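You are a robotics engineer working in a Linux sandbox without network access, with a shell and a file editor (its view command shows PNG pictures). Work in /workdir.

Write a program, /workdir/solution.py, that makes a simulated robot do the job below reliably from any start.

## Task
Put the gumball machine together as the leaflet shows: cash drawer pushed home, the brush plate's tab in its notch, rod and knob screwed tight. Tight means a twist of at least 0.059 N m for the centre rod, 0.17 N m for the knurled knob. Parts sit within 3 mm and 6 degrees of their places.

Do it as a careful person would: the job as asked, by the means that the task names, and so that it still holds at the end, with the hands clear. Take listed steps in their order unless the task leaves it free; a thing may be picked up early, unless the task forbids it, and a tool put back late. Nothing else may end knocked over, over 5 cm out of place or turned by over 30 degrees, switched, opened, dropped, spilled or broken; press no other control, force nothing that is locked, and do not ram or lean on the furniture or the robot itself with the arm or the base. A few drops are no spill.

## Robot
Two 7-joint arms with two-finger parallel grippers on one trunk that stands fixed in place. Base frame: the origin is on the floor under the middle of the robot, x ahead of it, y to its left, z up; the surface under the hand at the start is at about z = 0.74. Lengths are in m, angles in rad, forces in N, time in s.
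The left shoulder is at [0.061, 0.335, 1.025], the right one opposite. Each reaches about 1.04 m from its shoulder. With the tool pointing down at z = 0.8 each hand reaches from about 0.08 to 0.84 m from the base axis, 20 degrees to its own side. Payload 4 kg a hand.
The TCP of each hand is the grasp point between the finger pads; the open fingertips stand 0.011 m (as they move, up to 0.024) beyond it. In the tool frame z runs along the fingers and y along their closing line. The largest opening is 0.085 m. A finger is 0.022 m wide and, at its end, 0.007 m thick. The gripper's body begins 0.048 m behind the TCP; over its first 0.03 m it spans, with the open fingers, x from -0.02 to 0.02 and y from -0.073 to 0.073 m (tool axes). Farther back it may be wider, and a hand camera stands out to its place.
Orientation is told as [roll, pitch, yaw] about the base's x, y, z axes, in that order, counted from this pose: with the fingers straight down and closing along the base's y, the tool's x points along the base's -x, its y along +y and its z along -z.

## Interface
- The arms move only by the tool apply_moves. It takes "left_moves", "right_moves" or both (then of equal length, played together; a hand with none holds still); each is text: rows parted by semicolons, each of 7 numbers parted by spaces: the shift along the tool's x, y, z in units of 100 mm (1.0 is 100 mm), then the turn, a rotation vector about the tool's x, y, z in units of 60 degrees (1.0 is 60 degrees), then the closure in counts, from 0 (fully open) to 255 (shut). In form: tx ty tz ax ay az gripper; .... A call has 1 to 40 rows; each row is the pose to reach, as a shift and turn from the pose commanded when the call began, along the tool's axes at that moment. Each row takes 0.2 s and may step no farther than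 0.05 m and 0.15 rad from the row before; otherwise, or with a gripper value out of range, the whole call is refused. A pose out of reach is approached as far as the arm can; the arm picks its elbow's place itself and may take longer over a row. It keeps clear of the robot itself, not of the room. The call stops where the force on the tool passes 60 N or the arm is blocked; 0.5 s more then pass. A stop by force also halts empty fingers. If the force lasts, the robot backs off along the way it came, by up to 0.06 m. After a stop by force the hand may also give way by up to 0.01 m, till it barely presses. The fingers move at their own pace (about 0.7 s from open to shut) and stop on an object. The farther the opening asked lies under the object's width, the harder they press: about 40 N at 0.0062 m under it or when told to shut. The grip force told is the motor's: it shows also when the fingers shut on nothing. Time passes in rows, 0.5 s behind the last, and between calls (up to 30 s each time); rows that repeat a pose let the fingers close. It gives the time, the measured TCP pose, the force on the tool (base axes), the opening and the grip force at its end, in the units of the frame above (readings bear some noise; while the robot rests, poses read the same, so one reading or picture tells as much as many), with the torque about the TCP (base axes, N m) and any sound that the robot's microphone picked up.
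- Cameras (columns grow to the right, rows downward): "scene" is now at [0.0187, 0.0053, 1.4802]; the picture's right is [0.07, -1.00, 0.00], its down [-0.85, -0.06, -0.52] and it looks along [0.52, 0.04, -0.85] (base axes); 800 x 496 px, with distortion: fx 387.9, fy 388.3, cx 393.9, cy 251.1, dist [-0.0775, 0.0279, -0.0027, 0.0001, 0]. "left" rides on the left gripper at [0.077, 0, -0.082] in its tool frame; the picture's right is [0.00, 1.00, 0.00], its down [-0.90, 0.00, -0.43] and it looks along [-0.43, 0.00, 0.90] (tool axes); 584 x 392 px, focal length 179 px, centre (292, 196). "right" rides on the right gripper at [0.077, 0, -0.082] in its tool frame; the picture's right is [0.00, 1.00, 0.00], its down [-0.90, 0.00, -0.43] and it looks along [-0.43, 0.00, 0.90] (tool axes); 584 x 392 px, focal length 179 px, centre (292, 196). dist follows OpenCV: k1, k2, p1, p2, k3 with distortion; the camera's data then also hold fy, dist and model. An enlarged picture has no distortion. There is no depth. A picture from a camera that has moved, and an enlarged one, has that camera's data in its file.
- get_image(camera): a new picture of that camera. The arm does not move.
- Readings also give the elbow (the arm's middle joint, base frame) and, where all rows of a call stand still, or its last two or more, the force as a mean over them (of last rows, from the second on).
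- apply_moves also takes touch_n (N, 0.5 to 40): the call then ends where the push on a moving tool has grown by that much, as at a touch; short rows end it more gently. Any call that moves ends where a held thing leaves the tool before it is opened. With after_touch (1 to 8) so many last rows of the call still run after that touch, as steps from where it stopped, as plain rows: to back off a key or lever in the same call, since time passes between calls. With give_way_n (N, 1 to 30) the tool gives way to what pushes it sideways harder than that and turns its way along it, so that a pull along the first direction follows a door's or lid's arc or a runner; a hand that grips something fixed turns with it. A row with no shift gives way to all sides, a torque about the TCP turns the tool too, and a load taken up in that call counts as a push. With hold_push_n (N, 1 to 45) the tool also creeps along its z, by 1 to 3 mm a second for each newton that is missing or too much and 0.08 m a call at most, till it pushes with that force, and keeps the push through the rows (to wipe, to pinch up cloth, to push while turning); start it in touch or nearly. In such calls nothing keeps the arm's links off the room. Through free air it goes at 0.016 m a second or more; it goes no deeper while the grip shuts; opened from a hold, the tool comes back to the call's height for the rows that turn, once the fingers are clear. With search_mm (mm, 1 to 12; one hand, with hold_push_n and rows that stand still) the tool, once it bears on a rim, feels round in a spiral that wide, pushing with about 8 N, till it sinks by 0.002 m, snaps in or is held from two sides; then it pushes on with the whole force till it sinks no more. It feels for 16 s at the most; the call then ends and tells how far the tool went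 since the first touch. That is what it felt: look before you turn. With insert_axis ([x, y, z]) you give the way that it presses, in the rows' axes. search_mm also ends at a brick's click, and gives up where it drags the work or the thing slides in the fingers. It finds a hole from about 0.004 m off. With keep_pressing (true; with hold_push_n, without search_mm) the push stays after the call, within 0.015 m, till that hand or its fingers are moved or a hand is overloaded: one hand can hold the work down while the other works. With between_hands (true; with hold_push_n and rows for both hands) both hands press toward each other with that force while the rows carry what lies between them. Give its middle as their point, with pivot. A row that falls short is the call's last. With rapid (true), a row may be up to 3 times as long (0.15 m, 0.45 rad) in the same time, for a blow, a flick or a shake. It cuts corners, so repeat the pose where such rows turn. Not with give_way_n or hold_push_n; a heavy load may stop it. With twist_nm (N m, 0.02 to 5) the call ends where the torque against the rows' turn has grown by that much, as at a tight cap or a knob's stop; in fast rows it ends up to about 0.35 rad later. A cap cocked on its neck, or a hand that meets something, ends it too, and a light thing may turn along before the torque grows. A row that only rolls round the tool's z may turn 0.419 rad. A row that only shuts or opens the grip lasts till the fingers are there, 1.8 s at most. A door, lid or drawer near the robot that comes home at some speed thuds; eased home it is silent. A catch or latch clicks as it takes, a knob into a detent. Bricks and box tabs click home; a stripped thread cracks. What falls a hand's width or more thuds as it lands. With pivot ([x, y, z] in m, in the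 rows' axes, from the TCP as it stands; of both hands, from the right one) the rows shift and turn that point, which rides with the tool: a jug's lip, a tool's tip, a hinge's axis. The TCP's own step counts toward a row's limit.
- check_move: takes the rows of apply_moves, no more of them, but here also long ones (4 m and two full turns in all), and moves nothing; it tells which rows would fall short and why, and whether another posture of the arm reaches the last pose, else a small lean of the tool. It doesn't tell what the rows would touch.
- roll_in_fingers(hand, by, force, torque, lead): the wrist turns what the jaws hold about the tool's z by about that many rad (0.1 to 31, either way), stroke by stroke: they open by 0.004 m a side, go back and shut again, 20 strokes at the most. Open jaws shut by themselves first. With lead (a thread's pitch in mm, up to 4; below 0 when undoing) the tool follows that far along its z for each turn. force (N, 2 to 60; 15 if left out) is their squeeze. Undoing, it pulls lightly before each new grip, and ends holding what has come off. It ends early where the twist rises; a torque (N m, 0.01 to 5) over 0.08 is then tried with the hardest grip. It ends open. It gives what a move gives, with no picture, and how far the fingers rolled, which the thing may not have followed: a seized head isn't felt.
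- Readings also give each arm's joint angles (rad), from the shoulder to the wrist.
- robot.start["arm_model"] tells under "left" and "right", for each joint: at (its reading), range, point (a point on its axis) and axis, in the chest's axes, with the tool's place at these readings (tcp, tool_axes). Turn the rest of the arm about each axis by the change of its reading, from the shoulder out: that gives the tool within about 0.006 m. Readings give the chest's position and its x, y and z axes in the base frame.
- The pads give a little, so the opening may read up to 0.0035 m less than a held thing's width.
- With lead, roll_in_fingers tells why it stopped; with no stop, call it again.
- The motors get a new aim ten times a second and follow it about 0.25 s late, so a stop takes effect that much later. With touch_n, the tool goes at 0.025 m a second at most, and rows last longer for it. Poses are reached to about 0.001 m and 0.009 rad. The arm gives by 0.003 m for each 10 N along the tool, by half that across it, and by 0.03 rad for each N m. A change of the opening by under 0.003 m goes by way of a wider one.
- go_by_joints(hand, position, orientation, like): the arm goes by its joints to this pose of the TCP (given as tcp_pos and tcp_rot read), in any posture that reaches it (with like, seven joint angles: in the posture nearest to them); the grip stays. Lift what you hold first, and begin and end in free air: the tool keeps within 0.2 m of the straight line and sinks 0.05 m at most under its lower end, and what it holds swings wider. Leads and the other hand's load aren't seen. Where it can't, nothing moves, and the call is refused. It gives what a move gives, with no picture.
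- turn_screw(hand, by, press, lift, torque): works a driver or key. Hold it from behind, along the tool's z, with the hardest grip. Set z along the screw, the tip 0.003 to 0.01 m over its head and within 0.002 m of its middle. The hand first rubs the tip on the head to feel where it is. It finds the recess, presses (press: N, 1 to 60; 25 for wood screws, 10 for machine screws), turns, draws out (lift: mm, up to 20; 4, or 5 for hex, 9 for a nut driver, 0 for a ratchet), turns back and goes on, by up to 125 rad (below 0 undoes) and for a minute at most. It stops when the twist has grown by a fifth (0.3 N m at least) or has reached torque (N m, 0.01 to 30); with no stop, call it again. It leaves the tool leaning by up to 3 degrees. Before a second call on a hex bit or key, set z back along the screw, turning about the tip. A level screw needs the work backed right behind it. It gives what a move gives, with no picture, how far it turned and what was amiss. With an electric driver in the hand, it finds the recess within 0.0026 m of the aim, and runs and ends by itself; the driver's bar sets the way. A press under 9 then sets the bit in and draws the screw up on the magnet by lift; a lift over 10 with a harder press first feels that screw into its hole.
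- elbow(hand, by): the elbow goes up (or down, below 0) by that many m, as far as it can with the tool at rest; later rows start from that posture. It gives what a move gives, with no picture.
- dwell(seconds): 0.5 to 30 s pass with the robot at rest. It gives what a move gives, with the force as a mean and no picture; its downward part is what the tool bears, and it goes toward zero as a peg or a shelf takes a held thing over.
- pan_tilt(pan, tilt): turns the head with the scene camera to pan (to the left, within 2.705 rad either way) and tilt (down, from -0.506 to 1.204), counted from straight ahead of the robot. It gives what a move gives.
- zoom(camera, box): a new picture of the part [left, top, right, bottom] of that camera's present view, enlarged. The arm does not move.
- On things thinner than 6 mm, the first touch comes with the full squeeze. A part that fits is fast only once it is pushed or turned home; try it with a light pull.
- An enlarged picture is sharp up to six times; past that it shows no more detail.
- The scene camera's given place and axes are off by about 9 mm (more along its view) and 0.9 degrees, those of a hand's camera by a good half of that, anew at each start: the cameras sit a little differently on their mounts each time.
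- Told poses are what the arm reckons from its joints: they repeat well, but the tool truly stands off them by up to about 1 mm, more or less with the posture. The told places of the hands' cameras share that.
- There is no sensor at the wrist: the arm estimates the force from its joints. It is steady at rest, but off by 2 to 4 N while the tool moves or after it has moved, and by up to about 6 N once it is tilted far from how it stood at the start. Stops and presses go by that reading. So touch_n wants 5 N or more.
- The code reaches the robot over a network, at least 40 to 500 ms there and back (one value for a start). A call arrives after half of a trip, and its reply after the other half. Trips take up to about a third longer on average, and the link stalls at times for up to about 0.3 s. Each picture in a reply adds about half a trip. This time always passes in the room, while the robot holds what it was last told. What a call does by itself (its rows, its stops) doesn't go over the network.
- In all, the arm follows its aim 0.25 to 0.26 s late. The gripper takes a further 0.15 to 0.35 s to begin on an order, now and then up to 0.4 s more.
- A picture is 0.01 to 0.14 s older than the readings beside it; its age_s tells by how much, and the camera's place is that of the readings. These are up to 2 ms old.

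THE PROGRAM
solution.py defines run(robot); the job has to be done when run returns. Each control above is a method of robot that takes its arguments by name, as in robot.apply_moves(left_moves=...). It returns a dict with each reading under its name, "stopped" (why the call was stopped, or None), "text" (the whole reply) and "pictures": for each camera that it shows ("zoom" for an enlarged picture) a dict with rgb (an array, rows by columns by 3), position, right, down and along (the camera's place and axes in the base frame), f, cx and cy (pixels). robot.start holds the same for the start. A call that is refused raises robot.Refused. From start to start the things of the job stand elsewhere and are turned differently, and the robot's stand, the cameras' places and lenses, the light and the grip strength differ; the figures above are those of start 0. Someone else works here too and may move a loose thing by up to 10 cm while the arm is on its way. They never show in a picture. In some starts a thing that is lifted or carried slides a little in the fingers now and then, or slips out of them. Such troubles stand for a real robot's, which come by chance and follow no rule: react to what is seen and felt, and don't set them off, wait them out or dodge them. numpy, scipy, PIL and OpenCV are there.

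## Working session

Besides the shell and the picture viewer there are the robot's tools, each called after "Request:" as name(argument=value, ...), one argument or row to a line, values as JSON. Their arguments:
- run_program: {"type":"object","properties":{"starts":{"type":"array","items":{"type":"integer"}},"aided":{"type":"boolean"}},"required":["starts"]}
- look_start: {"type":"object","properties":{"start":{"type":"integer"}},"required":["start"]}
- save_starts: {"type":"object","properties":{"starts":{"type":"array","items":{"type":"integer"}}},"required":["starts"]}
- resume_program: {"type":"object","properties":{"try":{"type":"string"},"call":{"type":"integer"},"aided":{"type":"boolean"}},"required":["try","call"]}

Start 0 reads:
clock: 0.0
left_tcp_pos: [0.4407, 0.1296, 1.039]
left_tcp_rot: [0.001, 0.0, 0.0]
left_ft_force: [0.0, 0.0, 0.0]
left_torque: [0.0, 0.0, 0.0]
left_opening: 0.0852
left_grip_force: 0.0
left_joint angles: [0.122, 0.349, -0.51, 1.503, 0.173, 1.335, 2.496]
left_elbow: [0.201, 0.3191, 1.4209]
right_tcp_pos: [0.5023, -0.208, 1.0533]
right_tcp_rot: [0.0, 0.0, -0.002]
right_ft_force: [0.0, 0.0, 0.0]
right_torque: [0.0, 0.0, 0.0]
right_opening: 0.0852
right_grip_force: 0.0
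right_joint angles: [-0.265, 0.497, -0.881, 1.365, 0.379, 1.452, 2.543]
right_elbow: [0.247, -0.389, 1.3972]
chest position: [0.0001, -0.0, 1.0246]
chest axes: [[1.0, -0.0002, 0.0], [0.0002, 1.0, 0.0], [0.0, 0.0, 1.0]]
head pan, tilt: [0.07, 1.021]
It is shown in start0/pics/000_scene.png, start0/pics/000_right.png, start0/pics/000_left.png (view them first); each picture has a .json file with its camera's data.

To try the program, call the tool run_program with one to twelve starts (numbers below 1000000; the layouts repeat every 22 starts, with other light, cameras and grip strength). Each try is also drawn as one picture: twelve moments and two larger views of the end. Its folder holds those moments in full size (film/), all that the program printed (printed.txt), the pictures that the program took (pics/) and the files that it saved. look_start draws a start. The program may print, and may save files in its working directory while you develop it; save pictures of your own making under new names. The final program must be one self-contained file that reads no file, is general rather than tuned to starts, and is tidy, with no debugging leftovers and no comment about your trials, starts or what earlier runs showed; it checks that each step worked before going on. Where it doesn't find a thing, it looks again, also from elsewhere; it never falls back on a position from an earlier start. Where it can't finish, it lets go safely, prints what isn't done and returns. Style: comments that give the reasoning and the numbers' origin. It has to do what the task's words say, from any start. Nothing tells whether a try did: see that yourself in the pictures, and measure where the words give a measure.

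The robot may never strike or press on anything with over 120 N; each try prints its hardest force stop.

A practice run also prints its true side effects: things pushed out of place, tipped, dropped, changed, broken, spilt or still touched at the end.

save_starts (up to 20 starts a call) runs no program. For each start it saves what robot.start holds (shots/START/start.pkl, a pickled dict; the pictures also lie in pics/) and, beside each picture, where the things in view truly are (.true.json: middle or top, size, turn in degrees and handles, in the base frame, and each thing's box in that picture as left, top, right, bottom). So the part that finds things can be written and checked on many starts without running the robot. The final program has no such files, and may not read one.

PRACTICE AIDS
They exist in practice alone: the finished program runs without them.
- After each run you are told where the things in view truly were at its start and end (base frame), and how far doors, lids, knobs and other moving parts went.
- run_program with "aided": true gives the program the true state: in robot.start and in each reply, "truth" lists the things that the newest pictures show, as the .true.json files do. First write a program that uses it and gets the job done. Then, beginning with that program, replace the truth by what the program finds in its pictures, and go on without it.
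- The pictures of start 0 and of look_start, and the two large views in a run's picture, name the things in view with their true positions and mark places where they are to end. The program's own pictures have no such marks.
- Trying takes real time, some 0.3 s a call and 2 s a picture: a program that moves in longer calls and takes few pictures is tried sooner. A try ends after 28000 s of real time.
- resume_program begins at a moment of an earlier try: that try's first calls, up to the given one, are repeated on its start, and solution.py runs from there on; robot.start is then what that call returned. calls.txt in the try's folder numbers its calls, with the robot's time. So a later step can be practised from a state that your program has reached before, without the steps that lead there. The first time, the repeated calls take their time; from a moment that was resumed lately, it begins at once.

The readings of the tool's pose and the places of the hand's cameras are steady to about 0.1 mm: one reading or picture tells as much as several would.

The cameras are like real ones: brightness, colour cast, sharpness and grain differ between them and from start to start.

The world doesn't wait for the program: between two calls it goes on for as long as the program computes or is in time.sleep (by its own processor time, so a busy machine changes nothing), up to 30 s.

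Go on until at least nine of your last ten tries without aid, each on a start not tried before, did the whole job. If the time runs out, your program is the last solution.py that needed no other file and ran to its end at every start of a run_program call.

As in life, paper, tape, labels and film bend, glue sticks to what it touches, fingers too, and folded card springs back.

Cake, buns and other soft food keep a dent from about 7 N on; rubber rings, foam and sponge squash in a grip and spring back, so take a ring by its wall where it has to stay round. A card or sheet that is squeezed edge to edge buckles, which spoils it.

```bash
cd /workdir; ls -laR . | head -50; for f in start0/pics/*.json; do echo $f; cat $f; echo; done; nproc; free -g; python3 -c "import cv2, numpy, scipy; print(cv2.__version__, numpy.__version__, scipy.__version__)"
```

```text
.:
total 16
drwxr-xr-x  4 agent agent 4096 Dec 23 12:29 .
drwxr-xr-x 22 root  root  4096 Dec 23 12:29 ..
drwxr-xr-x  2 agent agent 4096 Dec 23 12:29 pics
drwxr-xr-x  3 agent agent 4096 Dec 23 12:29 start0

./pics:
total 8
drwxr-xr-x 2 agent agent 4096 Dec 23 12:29 .
drwxr-xr-x 4 agent agent 4096 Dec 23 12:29 ..

./start0:
total 12
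drwxr-xr-x 3 agent agent 4096 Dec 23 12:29 .
drwxr-xr-x 4 agent agent 4096 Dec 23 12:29 ..
drwxr-xr-x 2 agent agent 4096 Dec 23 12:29 pics

./start0/pics:
total 1244
drwxr-xr-x 2 agent agent   4096 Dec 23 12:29 .
drwxr-xr-x 3 agent agent   4096 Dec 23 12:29 ..
-rw-r--r-- 1 agent agent    195 Jan  1  1970 000_left.json
-rw-r--r-- 1 agent agent 343129 Jan  1  1970 000_left.png
-rw-r--r-- 1 agent agent    193 Jan  1  1970 000_right.json
-rw-r--r-- 1 agent agent 313212 Jan  1  1970 000_right.png
-rw-r--r-- 1 agent agent    276 Jan  1  1970 000_scene.json
-rw-r--r-- 1 agent agent 593627 Jan  1  1970 000_scene.png
start0/pics/000_left.json
{"position": [0.3645, 0.1289, 1.1204], "right": [0.0002, 1.0, 0.0011], "down": [0.9033, -0.0006, 0.4291], "along": [0.4291, 0.0009, -0.9033], "f": 179.3, "cx": 292.0, "cy": 196.0, "age_s": 0.098}
start0/pics/000_right.json
{"position": [0.4251, -0.2079, 1.1351], "right": [0.0011, 1.0, 0.0006], "down": [0.9024, -0.0013, 0.4309], "along": [0.4309, 0.0, -0.9024], "f": 179.3, "cx": 292.0, "cy": 196.0, "age_s": 0.093}
start0/pics/000_scene.json
{"position": [0.0187, 0.0053, 1.4802], "right": [0.0702, -0.9975, 0.0], "down": [-0.851, -0.0599, -0.5218], "along": [0.5205, 0.0366, -0.8531], "f": 387.9, "cx": 393.9, "cy": 251.1, "fy": 388.3, "dist": [-0.0775, 0.0279, -0.0027, 0.0001, 0], "model": "radial", "age_s": 0.101}
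2
               total        used        free      shared  buff/cache   available
Mem:               3           0           3           0           0           3
Swap:              0           0           0
4.12.0 2.3.5 1.16.1
```

View /workdir/start0/pics/000_scene.png

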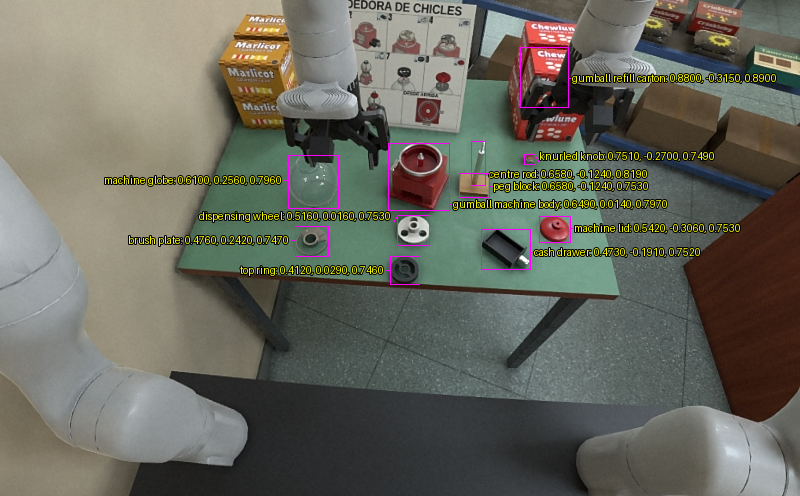

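View /workdir/start0/pics/000_right.png

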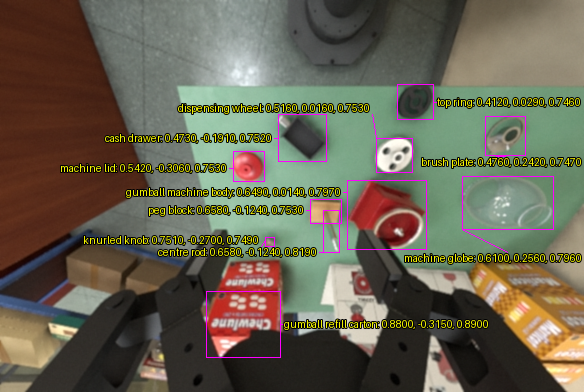

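View /workdir/start0/pics/000_left.png

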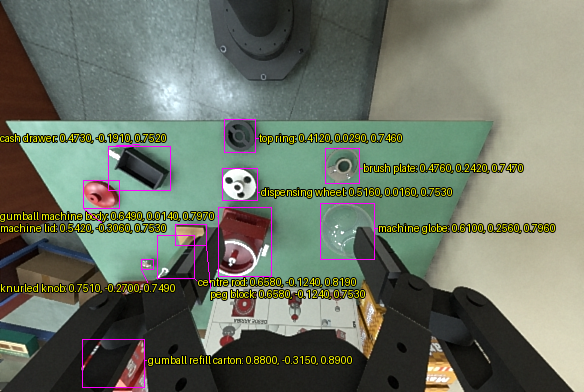

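Request:
save_starts(
  starts=[0,1,2,3,4,5,6,7,8,9,10,11],
)

```text
shots/0: start.pkl, pics/000_scene.true.json, pics/000_right.true.json, pics/000_left.true.json
shots/1: start.pkl, pics/000_scene.true.json, pics/000_right.true.json, pics/000_left.true.json
shots/2: start.pkl, pics/000_scene.true.json, pics/000_right.true.json, pics/000_left.true.json
shots/3: start.pkl, pics/000_scene.true.json, pics/000_right.true.json, pics/000_left.true.json
shots/4: start.pkl, pics/000_scene.true.json, pics/000_right.true.json, pics/000_left.true.json
shots/5: start.pkl, pics/000_scene.true.json, pics/000_right.true.json, pics/000_left.true.json
shots/6: start.pkl, pics/000_scene.true.json, pics/000_right.true.json, pics/000_left.true.json
shots/7: start.pkl, pics/000_scene.true.json, pics/000_right.true.json, pics/000_left.true.json
shots/8: start.pkl, pics/000_scene.true.json, pics/000_right.true.json, pics/000_left.true.json
shots/9: start.pkl, pics/000_scene.true.json, pics/000_right.true.json, pics/000_left.true.json
shots/10: start.pkl, pics/000_scene.true.json, pics/000_right.true.json, pics/000_left.true.json
shots/11: start.pkl, pics/000_scene.true.json, pics/000_right.true.json, pics/000_left.true.json
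```

```bash
cd /workdir; cat > solution.py <<'E'
import numpy as np, pickle
def run(robot):
    print({k:v for k,v in robot.start.items() if k!='pictures'})
    r=robot.apply_moves(left_moves="0 .4 0 0 0 0 0;0 .8 0 0 0 0 0;0 1.2 0 0 0 0 0;0 1.6 0 0 0 0 0;0 2.0 0 0 0 0 0", right_moves="0 -.4 0 0 0 0 0;0 -.8 0 0 0 0 0;0 -1.2 0 0 0 0 0;0 -1.6 0 0 0 0 0;0 -2.0 0 0 0 0 0")
    print(r['text']); print(r.keys(), r['pictures'].keys())
    r=robot.pan_tilt(pan=0.0,tilt=0.75)
    print(r['text']); print(r.keys(), r['pictures'].keys())
    r=robot.get_image(camera='scene')
    print(r['text']); print(r.keys())
    for box in ([300,90,480,250],[310,100,400,170],[380,100,470,170],[310,160,400,240],[380,160,470,240],[350,250,470,340],[340,320,460,410]):
        r=robot.zoom(camera='scene',box=box)
        print(r['text'], r['pictures']['zoom']['rgb'].shape, {k:v for k,v in r['pictures']['zoom'].items() if k!='rgb'})
E
```

```text
(no output)
```

Request:
run_program(
  starts=[0],
  aided=true,
)

```text
start 0: the program ran to its end; ended at 10 s after 10 calls; force stops 0; side effects: none; picture: runs/002_start0/film.png
truly, at the start (base frame, m): gumball machine body middle [0.649, 0.014, 0.797], turned 161.0 degrees; cash drawer middle [0.473, -0.191, 0.752], turned -130.0 degrees; dispensing wheel middle [0.516, 0.016, 0.753], turned -88.0 degrees; brush plate middle [0.476, 0.242, 0.747], turned 79.0 degrees; machine globe middle [0.61, 0.256, 0.796], turned 8.0 degrees; top ring middle [0.412, 0.029, 0.746], turned -136.0 degrees; machine lid middle [0.542, -0.306, 0.753], turned -93.0 degrees; centre rod middle [0.658, -0.124, 0.819], turned -93.0 degrees; knurled knob middle [0.751, -0.27, 0.749], turned 4.0 degrees; peg block middle [0.658, -0.124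, 0.753], turned -93.0 degrees; gumball refill carton middle [0.88, -0.315, 0.89], turned -91.0 degrees
truly, at the end (base frame, m): gumball machine body middle [0.649, 0.014, 0.797], turned 161.0 degrees; cash drawer middle [0.473, -0.191, 0.752], turned -130.0 degrees; dispensing wheel middle [0.516, 0.016, 0.753], turned -88.0 degrees; brush plate middle [0.476, 0.242, 0.747], turned 79.0 degrees; machine globe middle [0.61, 0.256, 0.796], turned 8.0 degrees; top ring middle [0.412, 0.029, 0.746], turned -136.0 degrees; machine lid middle [0.542, -0.306, 0.753], turned -93.0 degrees; centre rod middle [0.658, -0.124, 0.819], turned -93.0 degrees; knurled knob middle [0.751, -0.27, 0.749], turned 4.0 degrees; gumball refill carton middle [0.88, -0.315, 0.89], turned -91.0 degrees; peg block middle [0.658, -0.124, 0.753], turned -93.0 degrees
e', 'right_torque', 'right_opening', 'right_grip_force', 'right_joint angles', 'right_elbow', 'chest position', 'chest axes', 'head pan, tilt', 'truth', 'pictures']) dict_keys([])
taken
dict_keys(['stopped', 'text', 'taken', 'truth', 'pictures'])
3.08 times; it has an f, cx and cy of its own (499, 800, 3) {'position': array([3.620e-02, 1.000e-04, 1.503e+00]), 'right': array([ 4.e-04, -1.e+00,  0.e+00]), 'down': array([-6.824e-01, -3.000e-04, -7.309e-01]), 'along': array([ 7.309e-01,  3.000e-04, -6.824e-01]), 'f': 1194.7, 'cx': 412.2, 'cy': 502.3, 'age_s': 0.103}
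6.98 times; it has an f, cx and cy of its own (499, 800, 3) {'position': array([3.620e-02, 1.000e-04, 1.503e+00]), 'right': array([ 4.e-04, -1.e+00,  0.e+00]), 'down': array([-6.824e-01, -3.000e-04, -7.309e-01]), 'along': array([ 7.309e-01,  3.000e-04, -6.824e-01]), 'f': 2708.5, 'cx': 674.9, 'cy': 1065.6, 'age_s': 0.074}
6.99 times; it has an f, cx and cy of its own (499, 800, 3) {'position': array([3.620e-02, 1.000e-04, 1.503e+00]), 'right': array([ 4.e-04, -1.e+00,  0.e+00]), 'down': array([-6.824e-01, -3.000e-04, -7.309e-01]), 'along': array([ 7.309e-01,  3.000e-04, -6.824e-01]), 'f': 2711.8, 'cx': 179.7, 'cy': 1066.2, 'age_s': 0.082}
6.21 times; it has an f, cx and cy of its own (499, 800, 3) {'position': array([3.620e-02, 1.000e-04, 1.503e+00]), 'right': array([ 4.e-04, -1.e+00,  0.e+00]), 'down': array([-6.824e-01, -3.000e-04, -7.309e-01]), 'along': array([ 7.309e-01,  3.000e-04, -6.824e-01]), 'f': 2407.5, 'cx': 643.0, 'cy': 568.1, 'age_s': 0.089}
6.21 times; it has an f, cx and cy of its own (499, 800, 3) {'position': array([3.620e-02, 1.000e-04, 1.503e+00]), 'right': array([ 4.e-04, -1.e+00,  0.e+00]), 'down': array([-6.824e-01, -3.000e-04, -7.309e-01]), 'along': array([ 7.309e-01,  3.000e-04, -6.824e-01]), 'f': 2410.2, 'cx': 205.6, 'cy': 568.1, 'age_s': 0.1}
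5.50 times; it has an f, cx and cy of its own (499, 800, 3) {'position': array([3.620e-02, 1.000e-04, 1.503e+00]), 'right': array([ 4.e-04, -1.e+00,  0.e+00]), 'down': array([-6.824e-01, -3.000e-04, -7.309e-01]), 'along': array([ 7.309e-01,  3.000e-04, -6.824e-01]), 'f': 2133.6, 'cx': 310.4, 'cy': 6.1, 'age_s': 0.088}
5.39 times; it has an f, cx and cy of its own (499, 800, 3) {'position': array([3.620e-02, 1.000e-04, 1.503e+00]), 'right': array([ 4.e-04, -1.e+00,  0.e+00]), 'down': array([-6.824e-01, -3.000e-04, -7.309e-01]), 'along': array([ 7.309e-01,  3.000e-04, -6.824e-01]), 'f': 2091.7, 'cx': 366.5, 'cy': -372.5, 'age_s': 0.082}
```

```bash
cd /workdir; ls -R runs/002_start0; cat runs/002_start0/printed.txt | cut -c1-6000; cat runs/002_start0/calls.txt; cat shots/0/pics/000_scene.true.json
```

```text
runs/002_start0:
calls.txt
film
film.png
pics
printed.txt
solution.py

runs/002_start0/film:
00_0s.png
01_0s.png
02_4s.png
03_4s.png
04_4s.png
05_4s.png
06_10s.png
07_10s.png
08_10s.png
09_10s.png
10_10s.png
11_10s.png

runs/002_start0/pics:
000_left.json
000_left.png
000_right.json
000_right.png
000_scene.json
000_scene.png
003_scene.json
003_scene.png
004_zoom.json
004_zoom.png
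005_zoom.json
005_zoom.png
006_zoom.json
006_zoom.png
007_zoom.json
007_zoom.png
008_zoom.json
008_zoom.png
009_zoom.json
009_zoom.png
010_zoom.json
010_zoom.png
{'stopped': None, 'text': 'clock: 0.0\nleft_tcp_pos: [0.4407, 0.1296, 1.039]\nleft_tcp_rot: [0.001, 0.0, 0.0]\nleft_ft_force: [0.0, 0.0, 0.0]\nleft_torque: [0.0, 0.0, 0.0]\nleft_opening: 0.0852\nleft_grip_force: 0.0\nleft_joint angles: [0.122, 0.349, -0.51, 1.503, 0.173, 1.335, 2.496]\nleft_elbow: [0.201, 0.3191, 1.4209]\nright_tcp_pos: [0.5023, -0.208, 1.0533]\nright_tcp_rot: [0.0, 0.0, -0.002]\nright_ft_force: [0.0, 0.0, 0.0]\nright_torque: [0.0, 0.0, 0.0]\nright_opening: 0.0852\nright_grip_force: 0.0\nright_joint angles: [-0.265, 0.497, -0.881, 1.365, 0.379, 1.452, 2.543]\nright_elbow: [0.247, -0.389, 1.3972]\nchest position: [0.0001, -0.0, 1.0246]\nchest axes: [[1.0, -0.0002, 0.0], [0.0002, 1.0, 0.0], [0.0, 0.0, 1.0]]\nhead pan, tilt: [0.07, 1.021]', 'clock': 0.0, 'left_tcp_pos': [0.4407, 0.1296, 1.039], 'left_tcp_rot': [0.001, 0.0, 0.0], 'left_ft_force': [0.0, 0.0, 0.0], 'left_torque': [0.0, 0.0, 0.0], 'left_opening': 0.0852, 'left_grip_force': 0.0, 'left_joint angles': [0.122, 0.349, -0.51, 1.503, 0.173, 1.335, 2.496], 'left_elbow': [0.201, 0.3191, 1.4209], 'right_tcp_pos': [0.5023, -0.208, 1.0533], 'right_tcp_rot': [0.0, 0.0, -0.002], 'right_ft_force': [0.0, 0.0, 0.0], 'right_torque': [0.0, 0.0, 0.0], 'right_opening': 0.0852, 'right_grip_force': 0.0, 'right_joint angles': [-0.265, 0.497, -0.881, 1.365, 0.379, 1.452, 2.543], 'right_elbow': [0.247, -0.389, 1.3972], 'chest position': [0.0001, -0.0, 1.0246], 'chest axes': [[1.0, -0.0002, 0.0], [0.0002, 1.0, 0.0], [0.0, 0.0, 1.0]], 'head pan, tilt': [0.07, 1.021], 'truth': [{'name': 'gumball machine body', 'centre': [0.649, 0.014, 0.797], 'size': [0.116, 0.128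, 0.114], 'yaw': 161.0, 'tilt': 0, 'foot_top_z': [0.74, 0.854]}, {'name': 'cash drawer', 'centre': [0.473, -0.191, 0.752], 'size': [0.104, 0.056, 0.025], 'yaw': -130.0, 'tilt': 0, 'foot_top_z': [0.74, 0.765]}, {'name': 'dispensing wheel', 'centre': [0.516, 0.016, 0.753], 'size': [0.073, 0.073, 0.026], 'yaw': -88.0, 'tilt': 0, 'foot_top_z': [0.74, 0.765]}, {'name': 'brush plate', 'centre': [0.476, 0.242, 0.747], 'size': [0.073, 0.078, 0.014], 'yaw': 79.0, 'tilt': 0, 'foot_top_z': [0.74, 0.754]}, {'name': 'machine globe', 'centre': [0.61, 0.256, 0.796], 'size': [0.115, 0.112, 0.113], 'yaw': 8.0, 'tilt': 0, 'foot_top_z': [0.74, 0.853]}, {'name': 'top ring', 'centre': [0.412, 0.029, 0.746], 'size': [0.06, 0.06, 0.013], 'yaw': -136.0, 'tilt': 0, 'foot_top_z': [0.74, 0.753]}, {'name': 'machine lid', 'centre': [0.542, -0.306, 0.753], 'size': [0.068, 0.068, 0.026], 'yaw': -93.0, 'tilt': 0, 'foot_top_z': [0.74, 0.766]}, {'name': 'centre rod', 'centre': [0.658, -0.124, 0.819], 'size': [0.012, 0.014, 0.135], 'yaw': -93.0, 'tilt': 0, 'foot_top_z': [0.752, 0.887]}, {'name': 'knurled knob', 'centre': [0.751, -0.27, 0.749], 'size': [0.025, 0.025, 0.018], 'yaw': 4.0, 'tilt': 0, 'foot_top_z': [0.74, 0.758]}, {'name': 'peg block', 'centre': [0.658, -0.124, 0.753], 'size': [0.07, 0.06, 0.026], 'yaw': -93.0, 'tilt': 0, 'foot_top_z': [0.74, 0.766]}, {'name': 'gumball refill carton', 'centre': [0.88, -0.315, 0.89], 'size': [0.15, 0.1, 0.1], 'yaw': -91.0, 'tilt': 0, 'foot_top_z': [0.84, 0.94]}], 'arm_model': {'left': {'at': [0.12147, 0.34924, -0.51033, 1.50325, 0.17331, 1.33518, 2.49512], 'range': [[-3.05433, 3.05433], [-2.19911, 2.19911], [-3.05433, 3.05433], [0.03491, 2.53073], [-3.05433, 3.05433], [-2.04204, 2.04204], [-3.05433, 3.05433]], 'point': [[0.06, 0.33, -0.1284], [0.0607, 0.3353, 0.0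], [0.1329, 0.3329, 0.1977], [0.2008, 0.319, 0.3964], [0.3589, 0.1918, 0.3486], [0.441, 0.1296, 0.3237], [0.4408, 0.1296, 0.1563]], 'axis': [[0.0, 0.0, -1.0], [0.1212, 0.9926, 0.0], [0.3397, -0.0415, 0.9396], [0.5614, 0.8105, -0.1672], [0.7758, -0.5858, -0.2346], [0.6027, 0.798, 0.0005], [-0.0007, 0.0011, -1.0]], 'slides': [False, False, False, False, False, False, False], 'tcp': [0.4407, 0.1298, 0.0142], 'tool_axes': [[-1.0, 0.0003, 0.0007], [0.0003, 1.0, 0.0011], [-0.0007, 0.0011, -1.0]]}, 'right': {'at': [-0.26581, 0.49672, -0.88087, 1.36432, 0.37909, 1.45299, 2.54277], 'range': [[-3.05433, 3.05433], [-2.19911, 2.19911], [-3.05433, 3.05433], [0.03491, 2.53073], [-3.05433, 3.05433], [-2.04204, 2.04204], [-3.05433, 3.05433]], 'point': [[0.06, -0.33, -0.1284], [0.0586, -0.3352, 0.0], [0.1536, -0.3677, 0.185], [0.2473, -0.389, 0.3723], [0.4153, -0.2674, 0.3503], [0.5022, -0.2081, 0.3379], [0.5022, -0.2079, 0.1705]], 'axis': [[0.0, 0.0, 1.0], [0.2628, 0.9649, 0.0], [-0.4597, 0.1252, -0.8792], [-0.487, 0.7923, 0.3675], [-0.8211, -0.5588, 0.1166], [-0.5626, 0.8267, 0.0], [-0.0008, -0.0005, 1.0]], 'slides': [False, False, False, False, False, False, False], 'tcp': [0.5023, -0.2078, 0.0284], 'tool_axes': [[-1.0, 0.0013, -0.0008], [0.0013, 1.0, 0.0005], [0.0008, 0.0005, -1.0]]}}}
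clock: 2.0
left_tcp_pos: [0.4398, 0.3298, 1.0394]
left_tcp_rot: [-0.002, 0.0, 0.0]
left_ft_force: [-1.0, -1.0, 0.5]
left_torque: [0.28, -0.11, 0.26]
left_opening: 0.0852
left_grip_force: 0.0
left_joint angles: [-0.339, 0.215, -0.412, 1.66, 0.087, 1.286, 3.051]
left_elbow: [0.1399, 0.364, 1.4358]
right_tcp_pos: [0.5017, -0.408, 1.0525]
right_tcp_rot: [0.002, 0.0, -0.002]
right_ft_force: [2.7, -0.6, 0.7]
right_torque: [0.06, 0.48, -0.05]
right_opening: 0.0852
right_grip_force: 0.2
right_joint angles: [-0.731, 0.471, -0.883, 1.401, 0.36, 1.436, 2.995]
right_elbow: [0.194, -0.46, 1.4021]
left joints allow a turn about the tool's z of: [0.0, -6.283]
right joints allow a turn about the tool's z of: [6.283, -0.698]
chest position: [0.0001, -0.0, 1.0246]
chest axes: [[1.0, 0.0, 0.0], [0.0, 1.0, 0.0], [0.0, 0.0, 1.0]]
head pan, tilt: [0.07, 1.021]
dict_keys(['stopped', 'text', 'clock', 'left_tcp_pos', 'left_tcp_rot', 'left_ft_force', 'left_torque', 'left_opening', 'left_grip_force', 'left_joint angles', 'left_elbow', 'right_tcp_pos', 'right_tcp_rot', 'right_ft_force', 'right_torque', 'right_opening', 'right_grip_force', 'right_joint angles', 'right_elbow', "left joints allow a turn about the tool's z of", "right joints allow a turn about the tool's z of", 'chest position', 'chest axes', 'head pan, tilt', 'truth', 'pictures']) dict_keys([])
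clock: 3.7
left_tcp_pos: [0.44, 0.3294, 1.0393]
left_tcp_rot: [0.0, 0.002, 0.0]
left_ft_force: [-0.8, -1.0, 0.4]
left_torque: [0.19, -0.08, 0.23]
left_opening: 0.0852
left_grip_force: 0.1
left_joint angles: [-0.335, 0.215, -0.414, 1.658, 0.091, 1.288, 3.047]
left_elbow: [0.1409, 0.3641, 1.4359]
right_tcp_pos: [0.5018, -0.4076, 1.0528]
right_tcp_rot: [0.0, 0.0, -0.002]
right_ft_force: [2.6, -1.2, 0.7]
right_torque: [0.16, 0.47, 0.0]
right_opening: 0.0852
right_grip_force: 0.0
right_joint angles: [-0.728, 0.471, -0.881, 1.401, 0.361, 1.436, 2.993]
right_elbow: [0.194, -0.46, 1.4021]
chest position: [0.0001, -0.0, 1.0246]
chest axes: [[1.0, 0.0, 0.0], [0.0, 1.0, 0.0], [0.0, 0.0, 1.0]]
head pan, tilt: [0.0, 0.75]
dict_keys(['stopped', 'text', 'clock', 'left_tcp_pos', 'left_tcp_rot', 'left_ft_force', 'left_torque', 'left_opening', 'left_grip_force', 'left_joint angles', 'left_elbow', 'right_tcp_pos', 'right_tcp_rot', 'right_ft_force', 'right_torque', 'right_opening', 'right_grip_force', 'right_joint angles', 'right_elbow', 'chest position', 'chest axes', 'head pan, tilt', 'truth', 'pictures']) dict_keys([])
taken
dict_keys(['stopped', 'text', 'taken', 'truth', 'pictures'])
3.08 times; it has an f, cx and cy of its own (499, 800, 3) {'position': array([3.620e-02, 1.000e-04, 1.503e+00]), 'right': array([ 4.e-04, -1.e+00,  0.e+00]), 'down': array([-6.824e-01, -3.000e-04, -7.309e-01]), 'along': array([ 7.309e-01,  3.000e-04, -6.824e-01]), 'f': 1194.7, 'cx': 412.2, 'cy': 502.3, 'age_s': 0.103}
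6.98 times; it has an f, cx and cy of its own (499, 800, 3) {'position': array([3.620e-02, 1.000e-04, 1.503e+00]), 'right': array([ 4.e-04, -1.e+00,  0.e+00]), 'down': array([-6.824e-01, -3.000e-04, -7.309e-01]), 'along': array([ 7.309e-01,  3.000e-04, -6.824e-01]), 'f': 2708.5, 'cx': 674.9, 'cy': 1065.6, 'age_s': 0.074}
6.99 times; it has an f, cx and cy of its own (499, 800, 3) {'position': array([3.620e-02, 1.000e-04, 1.503e+00]), 'right': array([ 4.e-04, -1.e+00,  0.e+00]), 'down': array([-6.824e-01, -3.000e-04, -7.309e-01]), 'along': array([ 7.309e-01,  3.000e-04, -6.824e-01]), 'f': 2711.8, 'cx': 179.7, 'cy': 1066.2, 'age_s': 0.082}
6.21 times; it has an f, cx and cy of its own (499, 800, 3) {'position': array([3.620e-02, 1.000e-04, 1.503e+00]), 'right': array([ 4.e-04, -1.e+00,  0.e+00]), 'down': array([-6.824e-01, -3.000e-04, -7.309e-01]), 'along': array([ 7.309e-01,  3.000e-04, -6.824e-01]), 'f': 2407.5, 'cx': 643.0, 'cy': 568.1, 'age_s': 0.089}
6.21 times; it has an f, cx and cy of its own (499, 800, 3) {'position': array([3.620e-02, 1.000e-04, 1.503e+00]), 'right': array([ 4.e-04, -1.e+00,  0.e+00]), 'down': array([-6.824e-01, -3.000e-04, -7.309e-01]), 'along': array([ 7.309e-01,  3.000e-04, -6.824e-01]), 'f': 2410.2, 'cx': 205.6, 'cy': 568.1, 'age_s': 0.1}
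5.50 times; it has an f, cx and cy of its own (499, 800, 3) {'position': array([3.620e-02, 1.000e-04, 1.503e+00]), 'right': array([ 4.e-04, -1.e+00,  0.e+00]), 'down': array([-6.824e-01, -3.000e-04, -7.309e-01]), 'along': array([ 7.309e-01,  3.000e-04, -6.824e-01]), 'f': 2133.6, 'cx': 310.4, 'cy': 6.1, 'age_s': 0.088}
5.39 times; it has an f, cx and cy of its own (499, 800, 3) {'position': array([3.620e-02, 1.000e-04, 1.503e+00]), 'right': array([ 4.e-04, -1.e+00,  0.e+00]), 'down': array([-6.824e-01, -3.000e-04, -7.309e-01]), 'along': array([ 7.309e-01,  3.000e-04, -6.824e-01]), 'f': 2091.7, 'cx': 366.5, 'cy': -372.5, 'age_s': 0.082}
1 2.0 s apply_moves
2 3.7 s pan_tilt
3 4.2 s get_image
4 5.0 s zoom
5 5.8 s zoom
6 6.5 s zoom
7 7.3 s zoom
8 8.0 s zoom
9 8.8 s zoom
10 9.6 s zoom
{"time_s": 0.0, "things": [{"name": "gumball machine body", "centre": [0.649, 0.014, 0.797], "size": [0.116, 0.128, 0.114], "yaw": 161.0, "tilt": 0, "foot_top_z": [0.74, 0.854], "box": [388, 143, 449, 210]}, {"name": "cash drawer", "centre": [0.473, -0.191, 0.752], "size": [0.104, 0.056, 0.025], "yaw": -130.0, "tilt": 0, "foot_top_z": [0.74, 0.765], "box": [481, 229, 530, 269]}, {"name": "dispensing wheel", "centre": [0.516, 0.016, 0.753], "size": [0.073, 0.073, 0.026], "yaw": -88.0, "tilt": 0, "foot_top_z": [0.74, 0.765], "box": [397, 215, 429, 245]}, {"name": "brush plate", "centre": [0.476, 0.242, 0.747], "size": [0.073, 0.078, 0.014], "yaw": 79.0, "tilt": 0, "foot_top_z": [0.74, 0.754], "box": [295, 226, 328, 256]}, {"name": "machine globe", "centre": [0.61, 0.256, 0.796], "size": [0.115, 0.112, 0.113], "yaw": 8.0, "tilt": 0, "foot_top_z": [0.74, 0.853], "box": [288, 155, 338, 208]}, {"name": "top ring", "centre": [0.412, 0.029, 0.746], "size": [0.06, 0.06, 0.013], "yaw": -136.0, "tilt": 0, "foot_top_z":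 [0.74, 0.753], "box": [390, 256, 419, 284]}, {"name": "machine lid", "centre": [0.542, -0.306, 0.753], "size": [0.068, 0.068, 0.026], "yaw": -93.0, "tilt": 0, "foot_top_z": [0.74, 0.766], "box": [539, 216, 570, 242]}, {"name": "centre rod", "centre": [0.658, -0.124, 0.819], "size": [0.012, 0.014, 0.135], "yaw": -93.0, "tilt": 0, "foot_top_z": [0.752, 0.887], "box": [471, 141, 485, 185]}, {"name": "knurled knob", "centre": [0.751, -0.27, 0.749], "size": [0.025, 0.025, 0.018], "yaw": 4.0, "tilt": 0, "foot_top_z": [0.74, 0.758], "box": [524, 154, 535, 164]}, {"name": "peg block", "centre": [0.658, -0.124, 0.753], "size": [0.07, 0.06, 0.026], "yaw": -93.0, "tilt": 0, "foot_top_z": [0.74, 0.766], "box": [459, 173, 489, 197]}, {"name": "gumball refill carton", "centre": [0.88, -0.315, 0.89], "size": [0.15, 0.1, 0.1], "yaw": -91.0, "tilt": 0, "foot_top_z": [0.84, 0.94], "box": [520, 47, 568, 107]}]}
```

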